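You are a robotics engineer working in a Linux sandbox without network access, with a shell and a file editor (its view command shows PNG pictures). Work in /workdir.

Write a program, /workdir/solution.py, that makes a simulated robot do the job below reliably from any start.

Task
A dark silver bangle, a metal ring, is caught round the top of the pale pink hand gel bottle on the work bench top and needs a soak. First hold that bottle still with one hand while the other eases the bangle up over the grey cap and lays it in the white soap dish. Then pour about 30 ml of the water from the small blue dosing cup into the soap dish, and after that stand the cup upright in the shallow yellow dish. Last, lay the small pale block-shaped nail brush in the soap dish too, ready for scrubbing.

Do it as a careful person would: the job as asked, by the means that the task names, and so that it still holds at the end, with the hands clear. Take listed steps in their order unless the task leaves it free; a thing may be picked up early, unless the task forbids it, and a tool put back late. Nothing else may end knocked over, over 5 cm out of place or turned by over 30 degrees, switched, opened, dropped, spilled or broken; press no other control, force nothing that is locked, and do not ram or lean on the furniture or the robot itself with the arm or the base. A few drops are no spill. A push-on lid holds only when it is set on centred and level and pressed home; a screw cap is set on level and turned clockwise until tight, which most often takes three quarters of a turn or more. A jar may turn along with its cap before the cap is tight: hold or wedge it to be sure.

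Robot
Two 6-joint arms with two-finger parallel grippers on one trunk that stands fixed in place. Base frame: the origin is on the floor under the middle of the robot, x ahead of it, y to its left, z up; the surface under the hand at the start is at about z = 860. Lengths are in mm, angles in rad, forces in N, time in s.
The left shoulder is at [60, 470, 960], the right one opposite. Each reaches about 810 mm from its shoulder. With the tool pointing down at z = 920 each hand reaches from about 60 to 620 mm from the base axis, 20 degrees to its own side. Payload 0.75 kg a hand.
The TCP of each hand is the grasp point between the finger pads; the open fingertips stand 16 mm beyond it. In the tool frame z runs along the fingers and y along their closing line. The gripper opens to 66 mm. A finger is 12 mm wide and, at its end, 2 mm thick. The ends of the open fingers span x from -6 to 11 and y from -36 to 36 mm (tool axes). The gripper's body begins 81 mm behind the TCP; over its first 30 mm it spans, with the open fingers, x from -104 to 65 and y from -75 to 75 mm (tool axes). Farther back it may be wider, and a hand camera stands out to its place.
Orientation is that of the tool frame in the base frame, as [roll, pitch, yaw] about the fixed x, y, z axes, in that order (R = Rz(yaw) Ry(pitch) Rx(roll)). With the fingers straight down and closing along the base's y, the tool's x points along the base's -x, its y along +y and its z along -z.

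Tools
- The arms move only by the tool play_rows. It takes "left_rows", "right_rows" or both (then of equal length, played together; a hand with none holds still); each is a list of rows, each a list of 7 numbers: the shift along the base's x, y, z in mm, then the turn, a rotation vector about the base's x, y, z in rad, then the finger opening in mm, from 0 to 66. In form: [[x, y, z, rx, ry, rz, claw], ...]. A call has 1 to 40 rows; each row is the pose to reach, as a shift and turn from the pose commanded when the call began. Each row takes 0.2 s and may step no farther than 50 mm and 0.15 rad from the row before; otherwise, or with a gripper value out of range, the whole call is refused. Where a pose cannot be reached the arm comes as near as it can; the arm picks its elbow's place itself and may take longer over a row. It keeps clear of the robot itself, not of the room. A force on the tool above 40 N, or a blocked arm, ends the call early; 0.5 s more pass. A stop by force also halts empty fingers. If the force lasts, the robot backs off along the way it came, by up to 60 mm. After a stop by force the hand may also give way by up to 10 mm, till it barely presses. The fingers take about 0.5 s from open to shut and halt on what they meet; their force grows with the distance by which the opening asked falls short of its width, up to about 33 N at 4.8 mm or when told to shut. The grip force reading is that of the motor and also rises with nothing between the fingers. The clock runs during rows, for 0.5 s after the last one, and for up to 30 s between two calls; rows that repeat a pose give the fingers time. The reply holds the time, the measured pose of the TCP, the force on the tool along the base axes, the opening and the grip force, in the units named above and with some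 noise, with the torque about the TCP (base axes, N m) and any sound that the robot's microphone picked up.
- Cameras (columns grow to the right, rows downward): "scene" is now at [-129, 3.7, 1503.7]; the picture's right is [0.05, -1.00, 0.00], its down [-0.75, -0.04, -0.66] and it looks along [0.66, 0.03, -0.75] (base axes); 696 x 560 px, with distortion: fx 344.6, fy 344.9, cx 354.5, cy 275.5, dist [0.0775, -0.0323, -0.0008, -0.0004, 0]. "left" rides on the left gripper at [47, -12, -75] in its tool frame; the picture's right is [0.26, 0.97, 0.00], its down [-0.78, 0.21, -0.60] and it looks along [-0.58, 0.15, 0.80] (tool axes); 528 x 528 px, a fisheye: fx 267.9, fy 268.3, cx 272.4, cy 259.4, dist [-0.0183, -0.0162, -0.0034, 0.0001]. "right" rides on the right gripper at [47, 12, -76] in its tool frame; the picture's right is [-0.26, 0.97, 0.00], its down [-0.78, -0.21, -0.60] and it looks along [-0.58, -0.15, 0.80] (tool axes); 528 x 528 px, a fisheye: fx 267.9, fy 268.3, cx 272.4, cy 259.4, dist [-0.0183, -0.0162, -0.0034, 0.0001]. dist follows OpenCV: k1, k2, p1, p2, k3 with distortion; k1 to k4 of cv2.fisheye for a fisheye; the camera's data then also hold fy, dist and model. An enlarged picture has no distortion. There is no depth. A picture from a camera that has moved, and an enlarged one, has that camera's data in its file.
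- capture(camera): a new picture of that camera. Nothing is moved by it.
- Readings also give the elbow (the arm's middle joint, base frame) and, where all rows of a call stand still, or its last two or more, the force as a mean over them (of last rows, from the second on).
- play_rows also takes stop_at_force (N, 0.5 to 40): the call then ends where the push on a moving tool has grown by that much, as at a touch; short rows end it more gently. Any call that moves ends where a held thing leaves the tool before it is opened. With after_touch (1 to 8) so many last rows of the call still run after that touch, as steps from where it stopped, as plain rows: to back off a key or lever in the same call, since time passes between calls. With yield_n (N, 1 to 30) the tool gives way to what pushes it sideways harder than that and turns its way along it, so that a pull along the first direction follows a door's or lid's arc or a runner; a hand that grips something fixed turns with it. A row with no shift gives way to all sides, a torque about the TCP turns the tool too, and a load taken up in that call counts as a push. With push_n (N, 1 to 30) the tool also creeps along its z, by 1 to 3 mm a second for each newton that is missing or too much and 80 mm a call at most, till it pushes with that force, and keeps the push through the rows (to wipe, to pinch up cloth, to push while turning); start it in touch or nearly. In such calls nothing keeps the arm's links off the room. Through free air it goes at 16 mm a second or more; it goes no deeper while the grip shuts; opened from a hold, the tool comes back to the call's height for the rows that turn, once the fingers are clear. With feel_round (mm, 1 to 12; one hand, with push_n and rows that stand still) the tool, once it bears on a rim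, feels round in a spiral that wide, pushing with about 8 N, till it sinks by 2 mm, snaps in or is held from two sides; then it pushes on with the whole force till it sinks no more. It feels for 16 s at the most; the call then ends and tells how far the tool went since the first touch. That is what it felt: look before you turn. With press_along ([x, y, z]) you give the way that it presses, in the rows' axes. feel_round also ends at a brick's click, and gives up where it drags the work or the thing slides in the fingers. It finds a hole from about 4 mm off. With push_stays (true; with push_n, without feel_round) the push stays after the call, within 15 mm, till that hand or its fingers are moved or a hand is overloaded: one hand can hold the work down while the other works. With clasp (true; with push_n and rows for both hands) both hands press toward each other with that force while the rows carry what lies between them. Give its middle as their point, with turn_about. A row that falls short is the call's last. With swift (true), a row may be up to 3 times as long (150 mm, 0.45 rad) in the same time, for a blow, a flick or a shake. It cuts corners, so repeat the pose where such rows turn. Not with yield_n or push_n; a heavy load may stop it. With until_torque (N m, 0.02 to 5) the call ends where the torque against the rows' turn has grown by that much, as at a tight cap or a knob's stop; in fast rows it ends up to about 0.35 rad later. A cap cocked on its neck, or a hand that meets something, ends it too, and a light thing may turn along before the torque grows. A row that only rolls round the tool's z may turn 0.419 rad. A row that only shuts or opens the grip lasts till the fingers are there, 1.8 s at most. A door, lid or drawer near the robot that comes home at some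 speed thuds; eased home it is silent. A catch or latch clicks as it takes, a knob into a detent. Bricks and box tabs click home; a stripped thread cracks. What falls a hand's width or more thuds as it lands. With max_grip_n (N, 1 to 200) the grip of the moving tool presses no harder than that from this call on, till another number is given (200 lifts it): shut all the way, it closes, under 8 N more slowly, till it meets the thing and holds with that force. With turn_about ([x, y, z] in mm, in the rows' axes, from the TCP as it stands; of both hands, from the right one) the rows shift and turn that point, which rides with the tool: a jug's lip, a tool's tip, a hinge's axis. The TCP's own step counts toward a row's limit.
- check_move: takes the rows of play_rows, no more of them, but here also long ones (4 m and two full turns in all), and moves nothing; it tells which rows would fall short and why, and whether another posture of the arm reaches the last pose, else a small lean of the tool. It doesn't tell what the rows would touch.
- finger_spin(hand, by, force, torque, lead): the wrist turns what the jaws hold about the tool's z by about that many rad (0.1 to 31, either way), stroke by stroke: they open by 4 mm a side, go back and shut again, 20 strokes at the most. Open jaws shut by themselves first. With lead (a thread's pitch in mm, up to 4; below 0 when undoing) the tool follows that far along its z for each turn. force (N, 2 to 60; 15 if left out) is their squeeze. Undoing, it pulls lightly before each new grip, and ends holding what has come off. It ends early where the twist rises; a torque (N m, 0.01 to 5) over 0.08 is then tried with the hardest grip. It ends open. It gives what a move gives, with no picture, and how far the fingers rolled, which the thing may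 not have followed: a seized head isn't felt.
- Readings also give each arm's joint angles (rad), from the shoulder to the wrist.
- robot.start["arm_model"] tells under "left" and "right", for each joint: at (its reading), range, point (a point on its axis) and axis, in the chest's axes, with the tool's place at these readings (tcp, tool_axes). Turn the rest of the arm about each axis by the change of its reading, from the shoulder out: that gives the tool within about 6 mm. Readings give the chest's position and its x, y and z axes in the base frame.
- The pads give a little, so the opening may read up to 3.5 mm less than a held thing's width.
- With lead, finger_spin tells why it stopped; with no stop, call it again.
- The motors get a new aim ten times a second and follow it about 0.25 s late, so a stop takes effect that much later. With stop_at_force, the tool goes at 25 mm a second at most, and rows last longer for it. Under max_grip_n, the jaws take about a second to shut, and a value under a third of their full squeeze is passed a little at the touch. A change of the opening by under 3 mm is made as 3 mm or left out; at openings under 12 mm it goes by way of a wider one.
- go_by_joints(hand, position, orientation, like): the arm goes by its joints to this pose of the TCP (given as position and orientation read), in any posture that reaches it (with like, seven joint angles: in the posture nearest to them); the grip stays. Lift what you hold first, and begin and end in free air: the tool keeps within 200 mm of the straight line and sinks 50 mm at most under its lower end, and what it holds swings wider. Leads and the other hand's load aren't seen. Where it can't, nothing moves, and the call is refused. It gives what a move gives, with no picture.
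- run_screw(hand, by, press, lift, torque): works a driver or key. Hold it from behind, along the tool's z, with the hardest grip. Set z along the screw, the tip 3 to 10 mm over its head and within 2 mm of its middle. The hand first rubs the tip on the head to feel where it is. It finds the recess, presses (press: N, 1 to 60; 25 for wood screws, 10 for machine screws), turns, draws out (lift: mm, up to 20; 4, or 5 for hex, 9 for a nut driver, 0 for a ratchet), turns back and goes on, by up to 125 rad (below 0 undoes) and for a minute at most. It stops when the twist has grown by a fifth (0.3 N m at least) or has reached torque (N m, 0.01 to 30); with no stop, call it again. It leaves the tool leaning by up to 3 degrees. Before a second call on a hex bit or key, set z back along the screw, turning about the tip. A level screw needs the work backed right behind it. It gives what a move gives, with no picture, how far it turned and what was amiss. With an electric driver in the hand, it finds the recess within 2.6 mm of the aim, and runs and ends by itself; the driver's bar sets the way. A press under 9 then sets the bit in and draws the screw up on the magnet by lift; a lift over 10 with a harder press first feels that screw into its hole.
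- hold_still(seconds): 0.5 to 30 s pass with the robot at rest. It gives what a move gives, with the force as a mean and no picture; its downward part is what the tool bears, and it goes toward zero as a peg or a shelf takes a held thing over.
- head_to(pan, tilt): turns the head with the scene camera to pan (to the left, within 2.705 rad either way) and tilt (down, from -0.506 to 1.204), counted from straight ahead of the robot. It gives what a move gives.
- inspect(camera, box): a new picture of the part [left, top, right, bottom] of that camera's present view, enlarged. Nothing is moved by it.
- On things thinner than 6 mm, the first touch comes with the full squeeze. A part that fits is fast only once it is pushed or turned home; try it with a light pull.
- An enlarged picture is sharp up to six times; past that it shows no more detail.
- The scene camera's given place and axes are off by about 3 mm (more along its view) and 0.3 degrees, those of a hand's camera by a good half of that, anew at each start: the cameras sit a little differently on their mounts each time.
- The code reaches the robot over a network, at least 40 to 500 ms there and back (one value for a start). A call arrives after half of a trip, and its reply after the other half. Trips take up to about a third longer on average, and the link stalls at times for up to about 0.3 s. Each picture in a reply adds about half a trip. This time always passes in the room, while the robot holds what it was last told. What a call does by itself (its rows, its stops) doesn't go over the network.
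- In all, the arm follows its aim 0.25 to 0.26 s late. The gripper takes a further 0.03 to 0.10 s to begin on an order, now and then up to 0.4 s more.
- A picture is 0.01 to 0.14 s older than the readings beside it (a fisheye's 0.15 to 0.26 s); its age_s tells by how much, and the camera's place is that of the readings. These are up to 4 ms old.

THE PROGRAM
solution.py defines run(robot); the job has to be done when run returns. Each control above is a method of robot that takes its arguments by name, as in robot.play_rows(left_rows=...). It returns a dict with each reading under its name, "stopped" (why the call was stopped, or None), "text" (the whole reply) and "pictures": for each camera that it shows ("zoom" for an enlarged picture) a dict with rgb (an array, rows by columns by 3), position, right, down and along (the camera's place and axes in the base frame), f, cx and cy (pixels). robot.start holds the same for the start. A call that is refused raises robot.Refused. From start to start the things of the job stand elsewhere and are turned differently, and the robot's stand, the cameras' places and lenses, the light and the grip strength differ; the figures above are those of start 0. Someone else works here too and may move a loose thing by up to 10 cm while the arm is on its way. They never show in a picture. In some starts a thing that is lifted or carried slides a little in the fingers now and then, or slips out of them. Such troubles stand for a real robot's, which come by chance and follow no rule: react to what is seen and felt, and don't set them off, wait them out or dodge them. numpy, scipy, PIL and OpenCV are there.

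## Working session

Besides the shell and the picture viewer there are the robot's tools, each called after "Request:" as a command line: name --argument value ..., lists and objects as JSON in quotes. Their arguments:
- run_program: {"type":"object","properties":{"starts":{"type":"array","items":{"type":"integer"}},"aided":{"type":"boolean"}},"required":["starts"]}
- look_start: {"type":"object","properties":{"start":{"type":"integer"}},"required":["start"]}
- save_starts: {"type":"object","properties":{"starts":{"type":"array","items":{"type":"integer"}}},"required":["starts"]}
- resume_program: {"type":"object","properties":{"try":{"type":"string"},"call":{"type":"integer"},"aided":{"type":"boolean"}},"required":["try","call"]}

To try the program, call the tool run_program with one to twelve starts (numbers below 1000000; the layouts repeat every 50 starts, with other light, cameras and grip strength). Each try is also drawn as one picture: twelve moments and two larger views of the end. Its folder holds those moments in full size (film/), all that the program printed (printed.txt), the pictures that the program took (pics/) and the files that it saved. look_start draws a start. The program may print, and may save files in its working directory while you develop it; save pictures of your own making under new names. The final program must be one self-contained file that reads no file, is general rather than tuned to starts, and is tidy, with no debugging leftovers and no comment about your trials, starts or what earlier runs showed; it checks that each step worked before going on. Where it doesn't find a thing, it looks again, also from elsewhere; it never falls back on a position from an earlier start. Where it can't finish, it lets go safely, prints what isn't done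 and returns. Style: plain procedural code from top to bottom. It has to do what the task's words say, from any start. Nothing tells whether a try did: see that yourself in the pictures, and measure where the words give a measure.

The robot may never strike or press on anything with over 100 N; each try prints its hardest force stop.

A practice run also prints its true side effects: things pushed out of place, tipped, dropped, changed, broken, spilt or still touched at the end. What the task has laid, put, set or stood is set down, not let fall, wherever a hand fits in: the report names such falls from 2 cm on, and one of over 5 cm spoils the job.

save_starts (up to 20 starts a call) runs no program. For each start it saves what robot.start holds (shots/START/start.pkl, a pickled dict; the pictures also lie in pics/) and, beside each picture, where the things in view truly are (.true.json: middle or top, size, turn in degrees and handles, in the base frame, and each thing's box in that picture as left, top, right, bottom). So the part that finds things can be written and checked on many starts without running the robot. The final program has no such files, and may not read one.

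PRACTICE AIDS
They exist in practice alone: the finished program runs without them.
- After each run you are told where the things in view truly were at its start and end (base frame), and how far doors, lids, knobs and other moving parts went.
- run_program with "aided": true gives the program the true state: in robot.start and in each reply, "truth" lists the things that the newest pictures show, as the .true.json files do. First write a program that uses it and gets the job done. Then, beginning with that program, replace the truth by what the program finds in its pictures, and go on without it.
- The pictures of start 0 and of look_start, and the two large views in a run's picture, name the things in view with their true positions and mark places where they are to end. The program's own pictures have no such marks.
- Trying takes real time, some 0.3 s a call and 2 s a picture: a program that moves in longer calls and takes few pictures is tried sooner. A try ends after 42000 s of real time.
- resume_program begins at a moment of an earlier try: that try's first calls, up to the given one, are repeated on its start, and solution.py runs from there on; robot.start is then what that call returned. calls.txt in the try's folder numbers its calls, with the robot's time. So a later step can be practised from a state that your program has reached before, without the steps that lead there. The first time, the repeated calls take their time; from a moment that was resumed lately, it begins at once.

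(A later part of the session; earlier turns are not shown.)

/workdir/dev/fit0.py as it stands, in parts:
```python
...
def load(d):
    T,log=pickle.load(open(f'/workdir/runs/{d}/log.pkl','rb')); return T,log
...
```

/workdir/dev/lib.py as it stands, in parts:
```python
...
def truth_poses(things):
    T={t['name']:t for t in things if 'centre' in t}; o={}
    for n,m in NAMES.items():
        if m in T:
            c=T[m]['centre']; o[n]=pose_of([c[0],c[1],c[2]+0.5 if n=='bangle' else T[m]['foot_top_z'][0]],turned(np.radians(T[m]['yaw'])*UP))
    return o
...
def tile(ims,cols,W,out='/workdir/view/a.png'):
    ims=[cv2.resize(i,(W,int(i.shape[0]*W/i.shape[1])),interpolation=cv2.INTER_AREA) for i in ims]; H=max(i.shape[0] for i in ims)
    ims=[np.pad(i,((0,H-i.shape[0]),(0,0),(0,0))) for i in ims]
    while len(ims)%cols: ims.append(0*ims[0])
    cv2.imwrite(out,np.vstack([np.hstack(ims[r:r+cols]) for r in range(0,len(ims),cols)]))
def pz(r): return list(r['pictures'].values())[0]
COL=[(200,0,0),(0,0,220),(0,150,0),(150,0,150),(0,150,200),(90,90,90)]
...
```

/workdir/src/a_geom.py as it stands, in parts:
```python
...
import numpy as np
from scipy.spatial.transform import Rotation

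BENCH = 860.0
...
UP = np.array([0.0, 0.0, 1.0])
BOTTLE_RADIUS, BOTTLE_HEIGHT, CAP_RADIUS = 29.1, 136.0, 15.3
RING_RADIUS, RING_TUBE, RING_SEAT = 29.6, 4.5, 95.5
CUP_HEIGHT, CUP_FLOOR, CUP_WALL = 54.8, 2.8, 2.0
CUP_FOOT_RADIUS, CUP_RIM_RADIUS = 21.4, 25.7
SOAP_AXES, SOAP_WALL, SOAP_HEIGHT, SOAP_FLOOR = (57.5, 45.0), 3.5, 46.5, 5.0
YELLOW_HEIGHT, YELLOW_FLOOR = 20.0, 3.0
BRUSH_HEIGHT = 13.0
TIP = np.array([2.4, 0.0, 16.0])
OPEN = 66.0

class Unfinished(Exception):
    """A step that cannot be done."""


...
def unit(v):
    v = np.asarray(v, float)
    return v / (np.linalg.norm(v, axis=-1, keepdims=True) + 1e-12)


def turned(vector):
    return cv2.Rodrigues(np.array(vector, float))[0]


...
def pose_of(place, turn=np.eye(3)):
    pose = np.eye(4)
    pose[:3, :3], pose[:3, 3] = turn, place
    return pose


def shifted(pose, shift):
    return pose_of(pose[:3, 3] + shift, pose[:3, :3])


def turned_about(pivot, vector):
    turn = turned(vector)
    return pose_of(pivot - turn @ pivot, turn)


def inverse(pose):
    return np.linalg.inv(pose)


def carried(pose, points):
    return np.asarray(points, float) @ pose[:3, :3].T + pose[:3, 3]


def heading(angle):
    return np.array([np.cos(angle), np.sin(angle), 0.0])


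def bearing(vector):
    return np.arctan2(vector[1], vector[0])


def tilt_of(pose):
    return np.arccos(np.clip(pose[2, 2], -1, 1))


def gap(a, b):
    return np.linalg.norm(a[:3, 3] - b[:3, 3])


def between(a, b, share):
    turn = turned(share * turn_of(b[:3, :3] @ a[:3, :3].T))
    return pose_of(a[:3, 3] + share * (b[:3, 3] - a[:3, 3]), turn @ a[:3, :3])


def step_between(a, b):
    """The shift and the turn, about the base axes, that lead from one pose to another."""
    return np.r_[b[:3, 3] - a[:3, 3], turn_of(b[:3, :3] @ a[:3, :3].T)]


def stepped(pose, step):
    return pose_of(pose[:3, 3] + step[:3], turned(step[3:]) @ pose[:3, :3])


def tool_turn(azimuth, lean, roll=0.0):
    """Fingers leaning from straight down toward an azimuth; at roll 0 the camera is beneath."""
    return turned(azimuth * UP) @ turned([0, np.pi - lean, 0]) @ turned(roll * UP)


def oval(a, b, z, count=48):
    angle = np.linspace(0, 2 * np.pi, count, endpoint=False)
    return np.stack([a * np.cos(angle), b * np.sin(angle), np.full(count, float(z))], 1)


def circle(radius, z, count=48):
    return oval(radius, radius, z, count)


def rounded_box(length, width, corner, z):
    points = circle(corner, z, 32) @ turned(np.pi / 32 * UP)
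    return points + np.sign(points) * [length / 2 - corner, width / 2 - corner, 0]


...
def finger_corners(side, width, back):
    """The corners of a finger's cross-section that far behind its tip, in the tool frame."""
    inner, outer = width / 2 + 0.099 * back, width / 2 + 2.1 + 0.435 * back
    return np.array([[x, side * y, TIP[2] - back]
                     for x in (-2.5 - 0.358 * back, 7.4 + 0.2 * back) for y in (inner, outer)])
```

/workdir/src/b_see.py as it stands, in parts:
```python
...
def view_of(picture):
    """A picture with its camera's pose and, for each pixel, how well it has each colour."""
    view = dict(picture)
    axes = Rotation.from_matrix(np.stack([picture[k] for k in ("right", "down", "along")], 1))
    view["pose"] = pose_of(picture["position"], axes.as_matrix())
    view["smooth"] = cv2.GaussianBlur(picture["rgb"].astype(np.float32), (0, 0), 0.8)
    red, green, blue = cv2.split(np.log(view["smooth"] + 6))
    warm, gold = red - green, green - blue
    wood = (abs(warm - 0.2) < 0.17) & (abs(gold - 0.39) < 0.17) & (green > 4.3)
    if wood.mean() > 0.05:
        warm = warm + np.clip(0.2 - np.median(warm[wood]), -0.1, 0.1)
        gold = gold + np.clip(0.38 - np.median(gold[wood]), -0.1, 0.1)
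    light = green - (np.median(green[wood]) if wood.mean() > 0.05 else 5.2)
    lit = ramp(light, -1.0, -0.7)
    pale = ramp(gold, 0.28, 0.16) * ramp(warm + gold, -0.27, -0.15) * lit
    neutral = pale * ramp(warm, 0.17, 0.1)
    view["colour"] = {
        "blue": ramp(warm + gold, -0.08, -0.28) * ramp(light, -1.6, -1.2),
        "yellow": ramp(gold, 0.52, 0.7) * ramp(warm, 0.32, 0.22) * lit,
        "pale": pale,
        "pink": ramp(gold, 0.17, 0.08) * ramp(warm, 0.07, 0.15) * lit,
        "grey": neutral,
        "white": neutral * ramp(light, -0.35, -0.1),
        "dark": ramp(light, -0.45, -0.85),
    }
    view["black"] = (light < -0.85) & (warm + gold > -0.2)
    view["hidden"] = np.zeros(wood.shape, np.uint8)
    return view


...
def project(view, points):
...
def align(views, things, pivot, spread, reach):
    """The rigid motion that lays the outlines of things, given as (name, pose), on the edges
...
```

View /workdir/view/a.png

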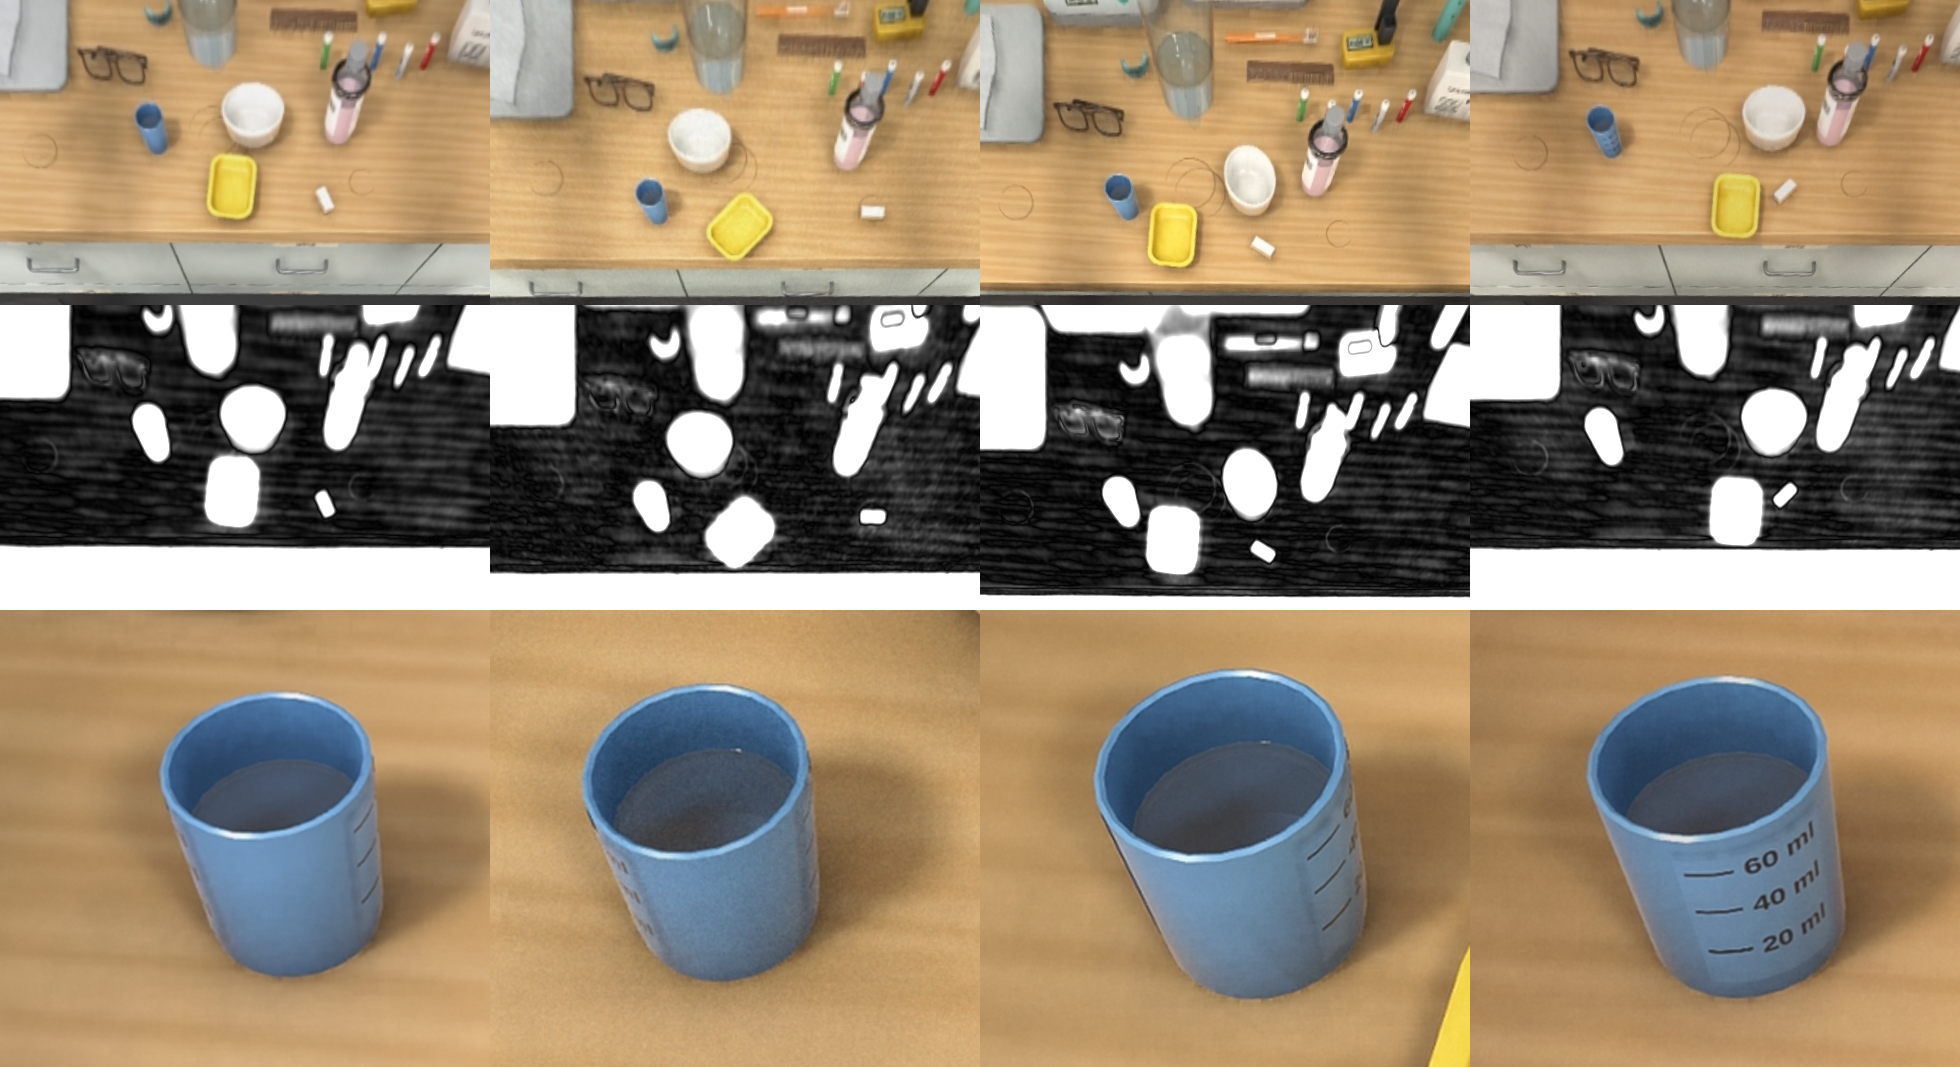

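```bash
cd /workdir && python - <<'EOF'
s=open('src/a_geom.py').read()
s=s.replace('''class Unfinished(Exception):
    """A step that cannot be done."""
''','''class Setback(Exception):
    """Something is not as expected; the step may be tried again after a new look."""


class Unfinished(Exception):
    """A step that cannot be done."""
''')
s=s.replace('''    inner, outer = width / 2 + 0.099 * back, width / 2 + 2.1 + 0.435 * back
    return np.array([[x, side * y, TIP[2] - back]
                     for x in (-2.5 - 0.358 * back, 7.4 + 0.2 * back) for y in (inner, outer)])
''','''    taper = min(back, 58)
    inner, outer = width / 2 + 0.099 * taper, width / 2 + 2.1 + 0.435 * taper
    return np.array([[x, side * y, TIP[2] - back]
                     for x in (-2.5 - 0.358 * taper, 7.4 + 0.2 * taper) for y in (inner, outer)])
''')
s=s.replace('''def turned_about(''','''def backed(pose, distance):
    return shifted(pose, -distance * pose[:3, 2])


def turned_about(''')
s=s.replace('''def gap(a, b):''','''def angle_between(a, b):
    return np.arccos(np.clip(unit(a) @ unit(b), -1, 1))


def gap(a, b):''')
open('src/a_geom.py','w').write(s)

s=open('src/b_see.py').read()
s=s.replace('''    view["black"] =''','''    view["blueness"] = blue - red
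    view["bare"] = np.float32(np.hypot(warm - 0.2, gold - 0.38) < 0.17)
    view["black"] =''')
open('src/b_see.py','w').write(s)
s=open('src/a_geom.py').read()
s=s.replace("from scipy.spatial.transform","from scipy.spatial import cKDTree\nfrom scipy.spatial.transform")
open('src/a_geom.py','w').write(s)
EOF
cat > src/c_arm.py <<'EOF'
# ---------------------------------------------------------------- arms

SHOULDERS = {"left": np.array([60.0, 470.0, 960.0]), "right": np.array([60.0, -470.0, 960.0])}
UPPER_ARM, KINK, FOREARM, WRIST_TO_TCP = 305.9, 0.197, 300.0, 200.0
READING_DOUBT = np.diag([7.0, 7.0, 6.0, 0.04, 0.04, 0.04]) ** 2


def tool_at(side, joints):
    waist, shoulder, elbow, twist, bend, roll = joints
    plane = turned(-waist * UP)
    upper, fore = (plane @ turned([0, shoulder + angle, 0]) for angle in (KINK, elbow))
    turn = fore @ turned(-twist * UP) @ turned([0, bend, 0]) @ turned(-roll * UP)
    return pose_of(SHOULDERS[side] + UPPER_ARM * upper[:, 2] + FOREARM * fore[:, 2]
                   + WRIST_TO_TCP * turn[:, 2], turn)


def wrist_of(side, pose):
    return pose[:3, 3] - WRIST_TO_TCP * pose[:3, 2] - SHOULDERS[side]


def joints_at(side, pose):
    wrist = wrist_of(side, pose)
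    fold = np.arccos(np.clip((wrist @ wrist - UPPER_ARM ** 2 - FOREARM ** 2)
                             / (2 * UPPER_ARM * FOREARM), -1, 0.98))
    upper = (np.arctan2(np.hypot(*wrist[:2]), wrist[2])
             - np.arctan2(FOREARM * np.sin(fold), UPPER_ARM + FOREARM * np.cos(fold)))
    turn = (turned(bearing(wrist) * UP) @ turned([0, upper + fold, 0])).T @ pose[:3, :3]
    return np.array([-bearing(wrist), upper - KINK, fold + KINK, -bearing(turn[:, 2]),
                     tilt_of(turn), np.arctan2(-turn[2, 1], -turn[2, 0])])


def friction_at(side, pose):
    """By how much each joint trails its aim, to either side."""
    shoulder = 0.0055 + 0.00003 * np.hypot(*wrist_of(side, pose)[:2])
    return np.array([0.002, shoulder, 0.007, 0.001, 0.003, 0.001])


def new_arm(robot, side):
    """An arm's state. error is the step from where the tool is read to where it is seen to be,
    and doubt its covariance. slack is how far each joint's aim is pushed into its friction.
    mount is the camera's pose on the tool as given and eye as measured. load names the thing in
    the fingers, and hold is its pose on the tool."""
    arm = SimpleNamespace(robot=robot, side=side, claw=OPEN, error=np.zeros(6),
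                          doubt=READING_DOUBT, slack=np.zeros(6), load=None, hold=None)
    take_readings(arm, robot.start)
    view = view_of(robot.start["pictures"][side])
    arm.mount = arm.eye = inverse(arm.read) @ view["pose"]
    arm.eye_match = 0.7
    return arm


def take_readings(arm, reply):
    turn = Rotation.from_euler("xyz", reply[arm.side + "_orientation"]).as_matrix()
    arm.read = pose_of(reply[arm.side + "_position"], turn)
    arm.width = reply[arm.side + "_width"]


def tool_of(arm):
    return stepped(arm.read, arm.error)


def play(arm, steps, **options):
    rows = [[*map(float, step), float(arm.claw)] for step in steps]
    reply = arm.robot.play_rows(**{arm.side + "_rows": rows}, **options)
    take_readings(arm, reply)
    if arm.load and arm.width < 2.5:
        lost, arm.load = arm.load, None
        raise Setback(f"the {lost} has slipped out of the fingers")
    if reply["stopped"]:
        raise Setback(f"the {arm.side} arm was stopped: {reply['stopped']}")


def move(arm, goal, speed=30.0, rest=1):
    """A smooth, straight move at up to that many mm a row, and so many rows at rest. Each joint
    is aimed ahead by its friction, so that one that turns back does not stick."""
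    start, end = arm.read, stepped(goal, -arm.error)
    step = step_between(start, end)
    length = max(np.linalg.norm(step[:3]), 330 * np.linalg.norm(step[3:]))
    count = int(1.3 * length / speed) + 2
    if count + rest > 37 or np.linalg.norm(step[3:]) > 2.6:
        move(arm, between(tool_of(arm), goal, 0.5), speed, 0)
        return move(arm, goal, speed, rest)
    joints = joints_at(arm.side, start)
    aim = tool_at(arm.side, joints + arm.slack)
    steps = [np.zeros(6)]
    for share in np.linspace(0, 1, count + 1)[1:]:
        pose = between(start, end, share - 0.3 * np.sin(2 * np.pi * share) / (2 * np.pi))
        joints, before = joints_at(arm.side, pose), joints
        friction = friction_at(arm.side, pose)
        arm.slack = np.clip(arm.slack + 8 * (joints - before), -friction, friction)
        step = step_between(aim, tool_at(arm.side, joints + arm.slack))
        change = step - steps[-1]
        parts = int(max(np.linalg.norm(change[:3]) / 49, np.linalg.norm(change[3:]) / 0.145)) + 1
        steps += list(np.linspace(steps[-1], step, parts + 1)[1:])
    kept = np.exp(-length / 400)
    arm.doubt = kept * arm.doubt + (1 - kept) * READING_DOUBT
    play(arm, (steps[1:] + [steps[-1]] * rest)[:40])


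def settle(arm, goal, tolerance=2.5, speed=20.0):
    """Move until the tool is within the tolerance, given as one length or along its axes."""
    for _ in range(4):
        if np.linalg.norm(carried(inverse(goal), tool_of(arm)[:3, 3]) / tolerance) < 1:
            return
        move(arm, goal, speed)


def set_claw(arm, opening, force=None):
    arm.claw = opening
    play(arm, [np.zeros(6)], **({"max_grip_n": force} if force else {}))
EOF
cat > src/d_plan.py <<'EOF'
# ---------------------------------------------------------------- room to move

def surface(profile, narrowing=1.0):
    """Points all over a round or oval thing whose profile is given as (radius, height)."""
    return np.vstack([oval(radius, narrowing * radius, z, int(1.5 * radius) + 1)
                      for start, end in zip(profile, profile[1:])
                      for radius, z in np.linspace(start, end,
                                                   int(np.hypot(*np.subtract(end, start)) / 4) + 2)])


def block(low, high, spacing):
    """Points all over a box between two corners."""
    axes = [np.linspace(a, b, int((b - a) / spacing) + 2) for a, b in zip(low, high)]
    points = np.stack(np.meshgrid(*axes), -1).reshape(-1, 3)
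    return points[((points == low) | (points == high)).any(1)]


SHAPES = {
    "bottle": surface([(BOTTLE_RADIUS, 0), (BOTTLE_RADIUS, 82), (13, 112), (CAP_RADIUS, 120),
                       (CAP_RADIUS, BOTTLE_HEIGHT), (0, BOTTLE_HEIGHT)]),
    "bangle": np.vstack([circle(RING_RADIUS + x, z) for x, z, _ in circle(RING_TUBE, 0, 8)]),
    "cup": surface([(0, 0), (CUP_FOOT_RADIUS, 0), (CUP_RIM_RADIUS, CUP_HEIGHT)]),
    "soap dish": surface([(0, 0), (42, 0), (SOAP_AXES[0], 34), (SOAP_AXES[0], SOAP_HEIGHT),
                          (SOAP_AXES[0] - SOAP_WALL, SOAP_HEIGHT)], SOAP_AXES[1] / SOAP_AXES[0]),
    "yellow dish": block((-58, -43, 0), (58, 43, YELLOW_HEIGHT), 6),
    "brush": block((-25, -12, 0), (25, 12, BRUSH_HEIGHT), 4),
}
HAND_PARTS = [block((-26, -76, -104), (26, 76, -66), 20), block((26, -25, -102), (65, 25, -74), 20),
              block((-106, -24, -144), (-26, 24, -98), 20), block((-40, -26, -230), (26, 26, -104), 30)]
HAND = np.vstack(HAND_PARTS)
TRAVEL_HEIGHT = BENCH + 200
PARKED = {"left": np.array([300.0, 480.0, 1150.0]), "right": np.array([300.0, -480.0, 1150.0])}


def finger_points(width):
    return np.vstack([finger_corners(side, width, back) for side in (-1, 1)
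                      for back in (0, 4, 8, 13, 19, 26, 34, 43, 53, 65, 78)])


def middle_of(job, name):
    return carried(job.things[name], SHAPES[name][:, 2].max() / 2 * UP * (name != "bangle"))


def load_points(arm):
    return carried(arm.hold, SHAPES[arm.load][::3]) if arm.load else np.zeros((0, 3))


def other_arm(job, arm):
    return job.right if arm is job.left else job.left


def room_for(job, arm, touched=()):
    """What the hand's body must keep clear of, and what its fingers and their load must."""
    other = other_arm(job, arm)
    points = {name: carried(pose, SHAPES[name]) for name, pose in job.things.items()
              if name != arm.load}
    points["hand"] = carried(tool_of(other), np.vstack([HAND, finger_points(other.width)]))
    return (cKDTree(np.vstack(list(points.values()))),
            cKDTree(np.vstack([p for name, p in points.items() if name not in touched])))


def strain(side, poses):
    """How near a series of poses takes the arm to its limits; about 1 is still easy."""
    joints = np.array([joints_at(side, pose) for pose in poses])
    reach = np.linalg.norm([wrist_of(side, pose) for pose in poses], axis=1)
    excess = np.array([(reach.max() - 555) / 25, (reach.max() - 592) / 2, (240 - reach.min()) / 40,
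                       (0.42 - joints[:, 4].min()) / 0.12, (joints[:, 4].max() - 1.9) / 0.1,
                       (abs(joints[:, [3, 5]]).max() - 2.4) / 0.2,
                       (abs(np.diff(joints, axis=0)).max(initial=0) - 1.4) / 0.5])
    return np.sum(np.maximum(excess, 0) ** 2)


def crowding(job, room, poses, ends):
    """How near a series of poses takes the hand, and the points at its end, to other things."""
    body, ends = (np.vstack([carried(pose, points) for pose in poses]) for points in (HAND, ends))

    def nearest(tree, points):
        return min(tree.query(points, distance_upper_bound=50)[0].min(), 50)

    clutter = nearest(job.clutter, np.vstack([body, ends]))
    terms = [(nearest(room[0], body), 26, 16), (nearest(room[1], ends), 14, 16),
             (body[:, 2].min() - BENCH, 24, 16), (clutter, 50, 4), (clutter, 18, 12)]
    return sum(weight * max(1 - distance / wish, 0) ** 2 for distance, wish, weight in terms)


def ranked(job, arm, options, ends, touched=(), count=1):
    """The best of some options, each given as (cost, poses), with strain and crowding added."""
    room, best = room_for(job, arm, touched), []
    for cost, poses in sorted(options, key=lambda option: option[0]):
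        bar = best[count - 1][0] if len(best) >= count else np.inf
        if cost >= bar:
            break
        cost += strain(arm.side, poses)
        if cost < bar:
            best.append((cost + crowding(job, room, poses, ends), poses))
            best.sort(key=lambda option: option[0])
    return best[:count]


def cheapest(job, arm, options, width, touched=()):
    cost, poses = ranked(job, arm, options, np.vstack([finger_points(width), load_points(arm)]),
                         touched)[0]
    if cost > 40:
        raise Setback(f"the {arm.side} hand finds no free way")
    return poses


def way(start, end, count=4):
    return [between(start, end, share) for share in np.linspace(0, 1, count)]


def travel(arm, goal):
    """Move high above the things; by way of the parking place where a joint would wrap round."""
    joints = np.array([joints_at(arm.side, pose) for pose in way(tool_of(arm), goal, 30)])
    if abs(np.diff(joints, axis=0)).max() > 1.5 and arm.load != "cup":
        twist = (joints[0, 5] + joints[-1, 5] + joints[0, 3] + joints[-1, 3]) / 2
        halfway = between(tool_of(arm), goal, 0.5)[:3, 3]
        place = SHOULDERS[arm.side] + 400 * heading(bearing(halfway - SHOULDERS[arm.side]))
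        azimuth = bearing(place - SHOULDERS[arm.side])
        move(arm, pose_of(place + 150 * UP, tool_turn(azimuth, 0.2, -np.clip(twist, -2, 2))), 45, 0)
    move(arm, goal, 22 if arm.load == "cup" else 45, 2)


def rise(job, arm):
    """Take the hand up to where it can travel, drawing it back as far as it needs."""
    start = tool_of(arm)
    if start[2, 3] < TRAVEL_HEIGHT - 12:
        inward = -heading(bearing(start[:3, 3] - SHOULDERS[arm.side]))
        top = shifted(start, (TRAVEL_HEIGHT - start[2, 3]) * UP)
        options = [(back / 100, way(start, shifted(top, back * direction))[1:])
                   for back in (0, 30, 60, 100) for direction in (inward, -start[:3, 2] * [1, 1, 0])]
        ends = np.vstack([finger_points(arm.width), load_points(arm)])
        move(arm, ranked(job, arm, options, ends)[0][1][-1], 22 if arm.load == "cup" else 40, 0)


def park(job, arm):
    """Take the hand out of the scene camera's way; a cup stays upright."""
    rise(job, arm)
    goal = pose_of(PARKED[arm.side], tool_turn(0, 0))
    if arm.load == "cup":
        goal = pose_of(PARKED[arm.side] + [130, -60, -40], cup_turn(arm, -0.3))
    if gap(tool_of(arm), goal) > 30:
        travel(arm, goal)


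def cup_turn(arm, azimuth):
    """The tool's turn that holds its cup upright, with the fingers toward an azimuth."""
    turn = arm.hold[:3, :3].T
    return turned((azimuth - bearing(turn[:, 2])) * UP) @ turn


def lookout(job, arm, name, near):
    """A pose at travel height from which the hand's camera sees a thing, with a free way down."""
    forward = heading(bearing(near[:3, 2] + 0.2 * unit(near[:3, 3] - SHOULDERS[arm.side])))
    best_sight = unit([-0.12, 0, 1])
    options = []
    for pitch, back in itertools.product((0,) if arm.load == "cup" else (-0.25, 0, 0.25, 0.5),
                                         range(-30, 200, 30)):
        pose = pose_of([*(near[:3, 3] - back * forward)[:2], TRAVEL_HEIGHT],
                       turned(pitch * np.cross(UP, forward)) @ near[:3, :3])
        sight = carried(inverse(pose), middle_of(job, name)) - arm.eye[:3, 3]
        options.append(((angle_between(sight, best_sight) / 0.3) ** 2 + abs(back) / 150
                        + abs(pitch), way(pose, near)))
    return cheapest(job, arm, options, arm.width)[0]
EOF
```

```text
(no output)
```

```bash
cd /workdir && cat > dev/dish.py <<'EOF'
import sys; sys.path.insert(0,'dev')
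from lib import *
T,log=pickle.load(open('runs/006_start0/log.pkl','rb'))
ims=[]
P=truth_poses(T.values())
for e,n in ((log[2][1],'soap dish'),(log[10][2],'soap dish'),(log[5][1],'brush')):
    v=view_of(pz(e)); m,sc,_=align([v],[(n,P[n])],P[n][:3,3],[8,8,8 if v['rgb'].shape[0]==528 else .1,.03,.03,.1],10); pose=m@P[n]
    im=v['rgb'][:,:,::-1].copy(); im=np.clip((im.astype(float)-100)*1.7,0,255).astype(np.uint8); k=1.5 if n!='brush' else 4
    im=cv2.resize(im,None,fx=k,fy=k,interpolation=cv2.INTER_CUBIC)
    cs=[oval(40,31,5),oval(57.5,45,34),oval(50,39,15),oval(42,33,0)] if n!='brush' else [rounded_box(50,24,5,0),rounded_box(50,24,5,6),rounded_box(44,18,.3,13),rounded_box(44,18,.3,7)]
    for c,col in zip(cs,COL):
        for u,w in project(v,carried(pose,c)): cv2.circle(im,(int((u+.5)*k),int((w+.5)*k)),2,col,-1)
    u,w=(project(v,pose[:3,3]+[0,0,15*(n!='brush')])[0]*k).astype(int); ims.append(im[max(w-330,0):w+330,max(u-330,0):u+330])
tile(ims,3,660)
EOF
python dev/dish.py
```

```text
(no output)
```

View /workdir/view/a.png

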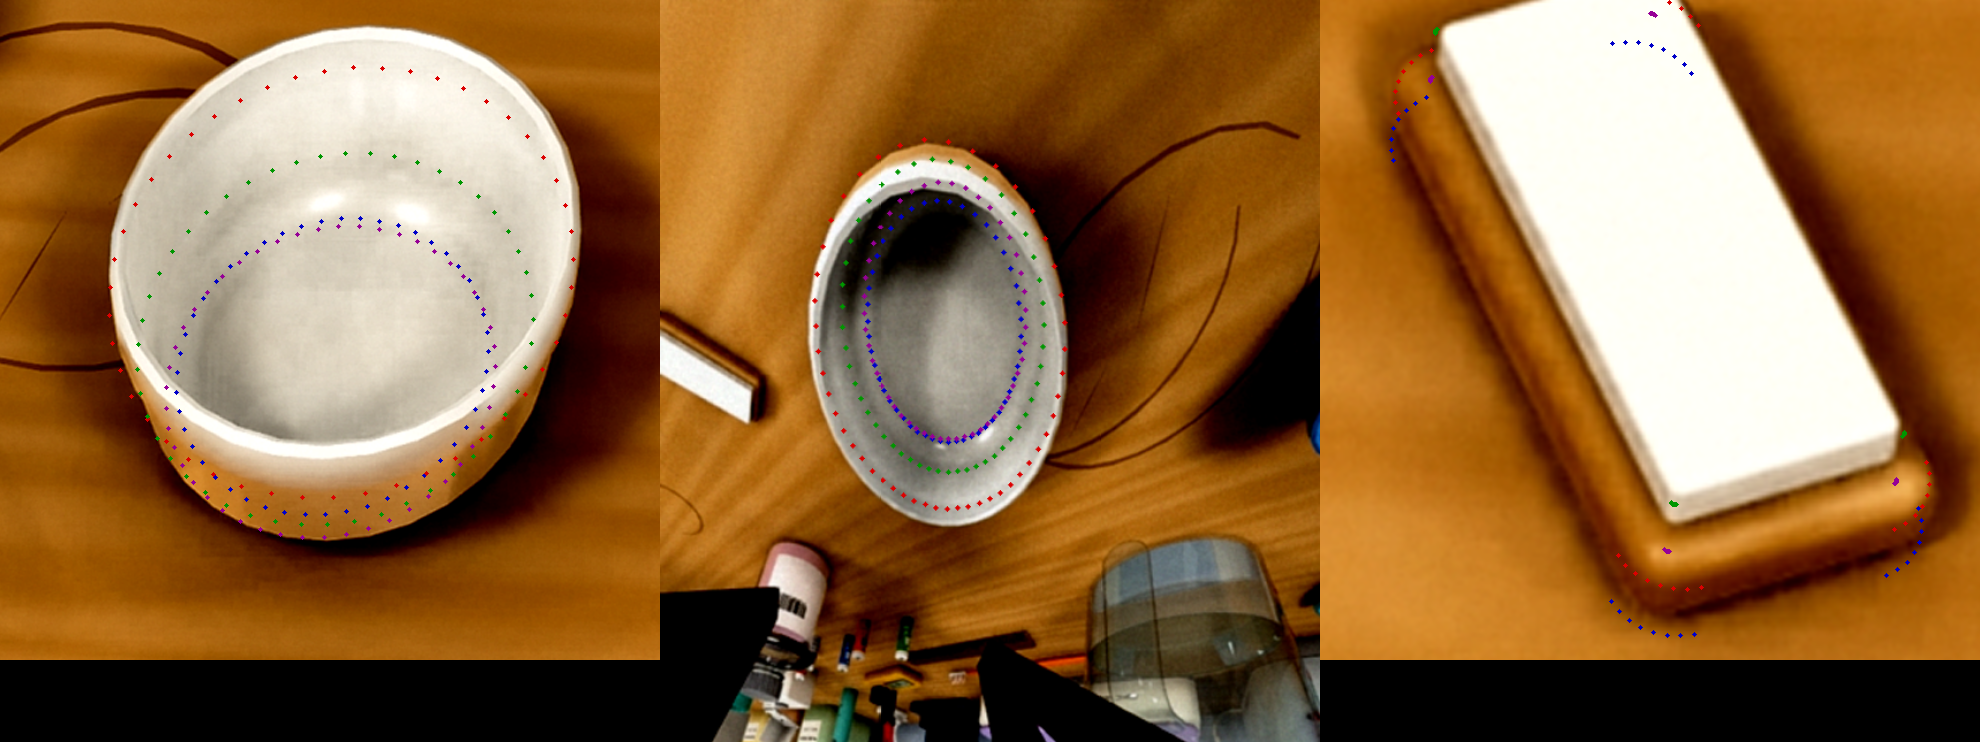

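```bash
cd /workdir && ls && ls src dev runs
```

```text
dev
pics
runs
shots
solution.py
src
start0
view
dev:
band.py
base.py
body.py
clut.py
col.py
ctl.py
dish.py
err7.py
explore3.py
explore4.py
explore5.py
fit0.py
kin.py
layouts.pkl
lib.py
m1.py
m2.py
m3.py
m4.py
m5.py
m6.py
mont.py
noise.py
pol.py
reach.py
summ.py
sysid.py
t1.py
v7.py

runs:
004_start0
005_start0
006_start0
006_start4
007_start1
007_start11
007_start13
007_start2
008_start0
009_start3
009_start6

src:
a_geom.py
b_see.py
c_arm.py
d_plan.py
```

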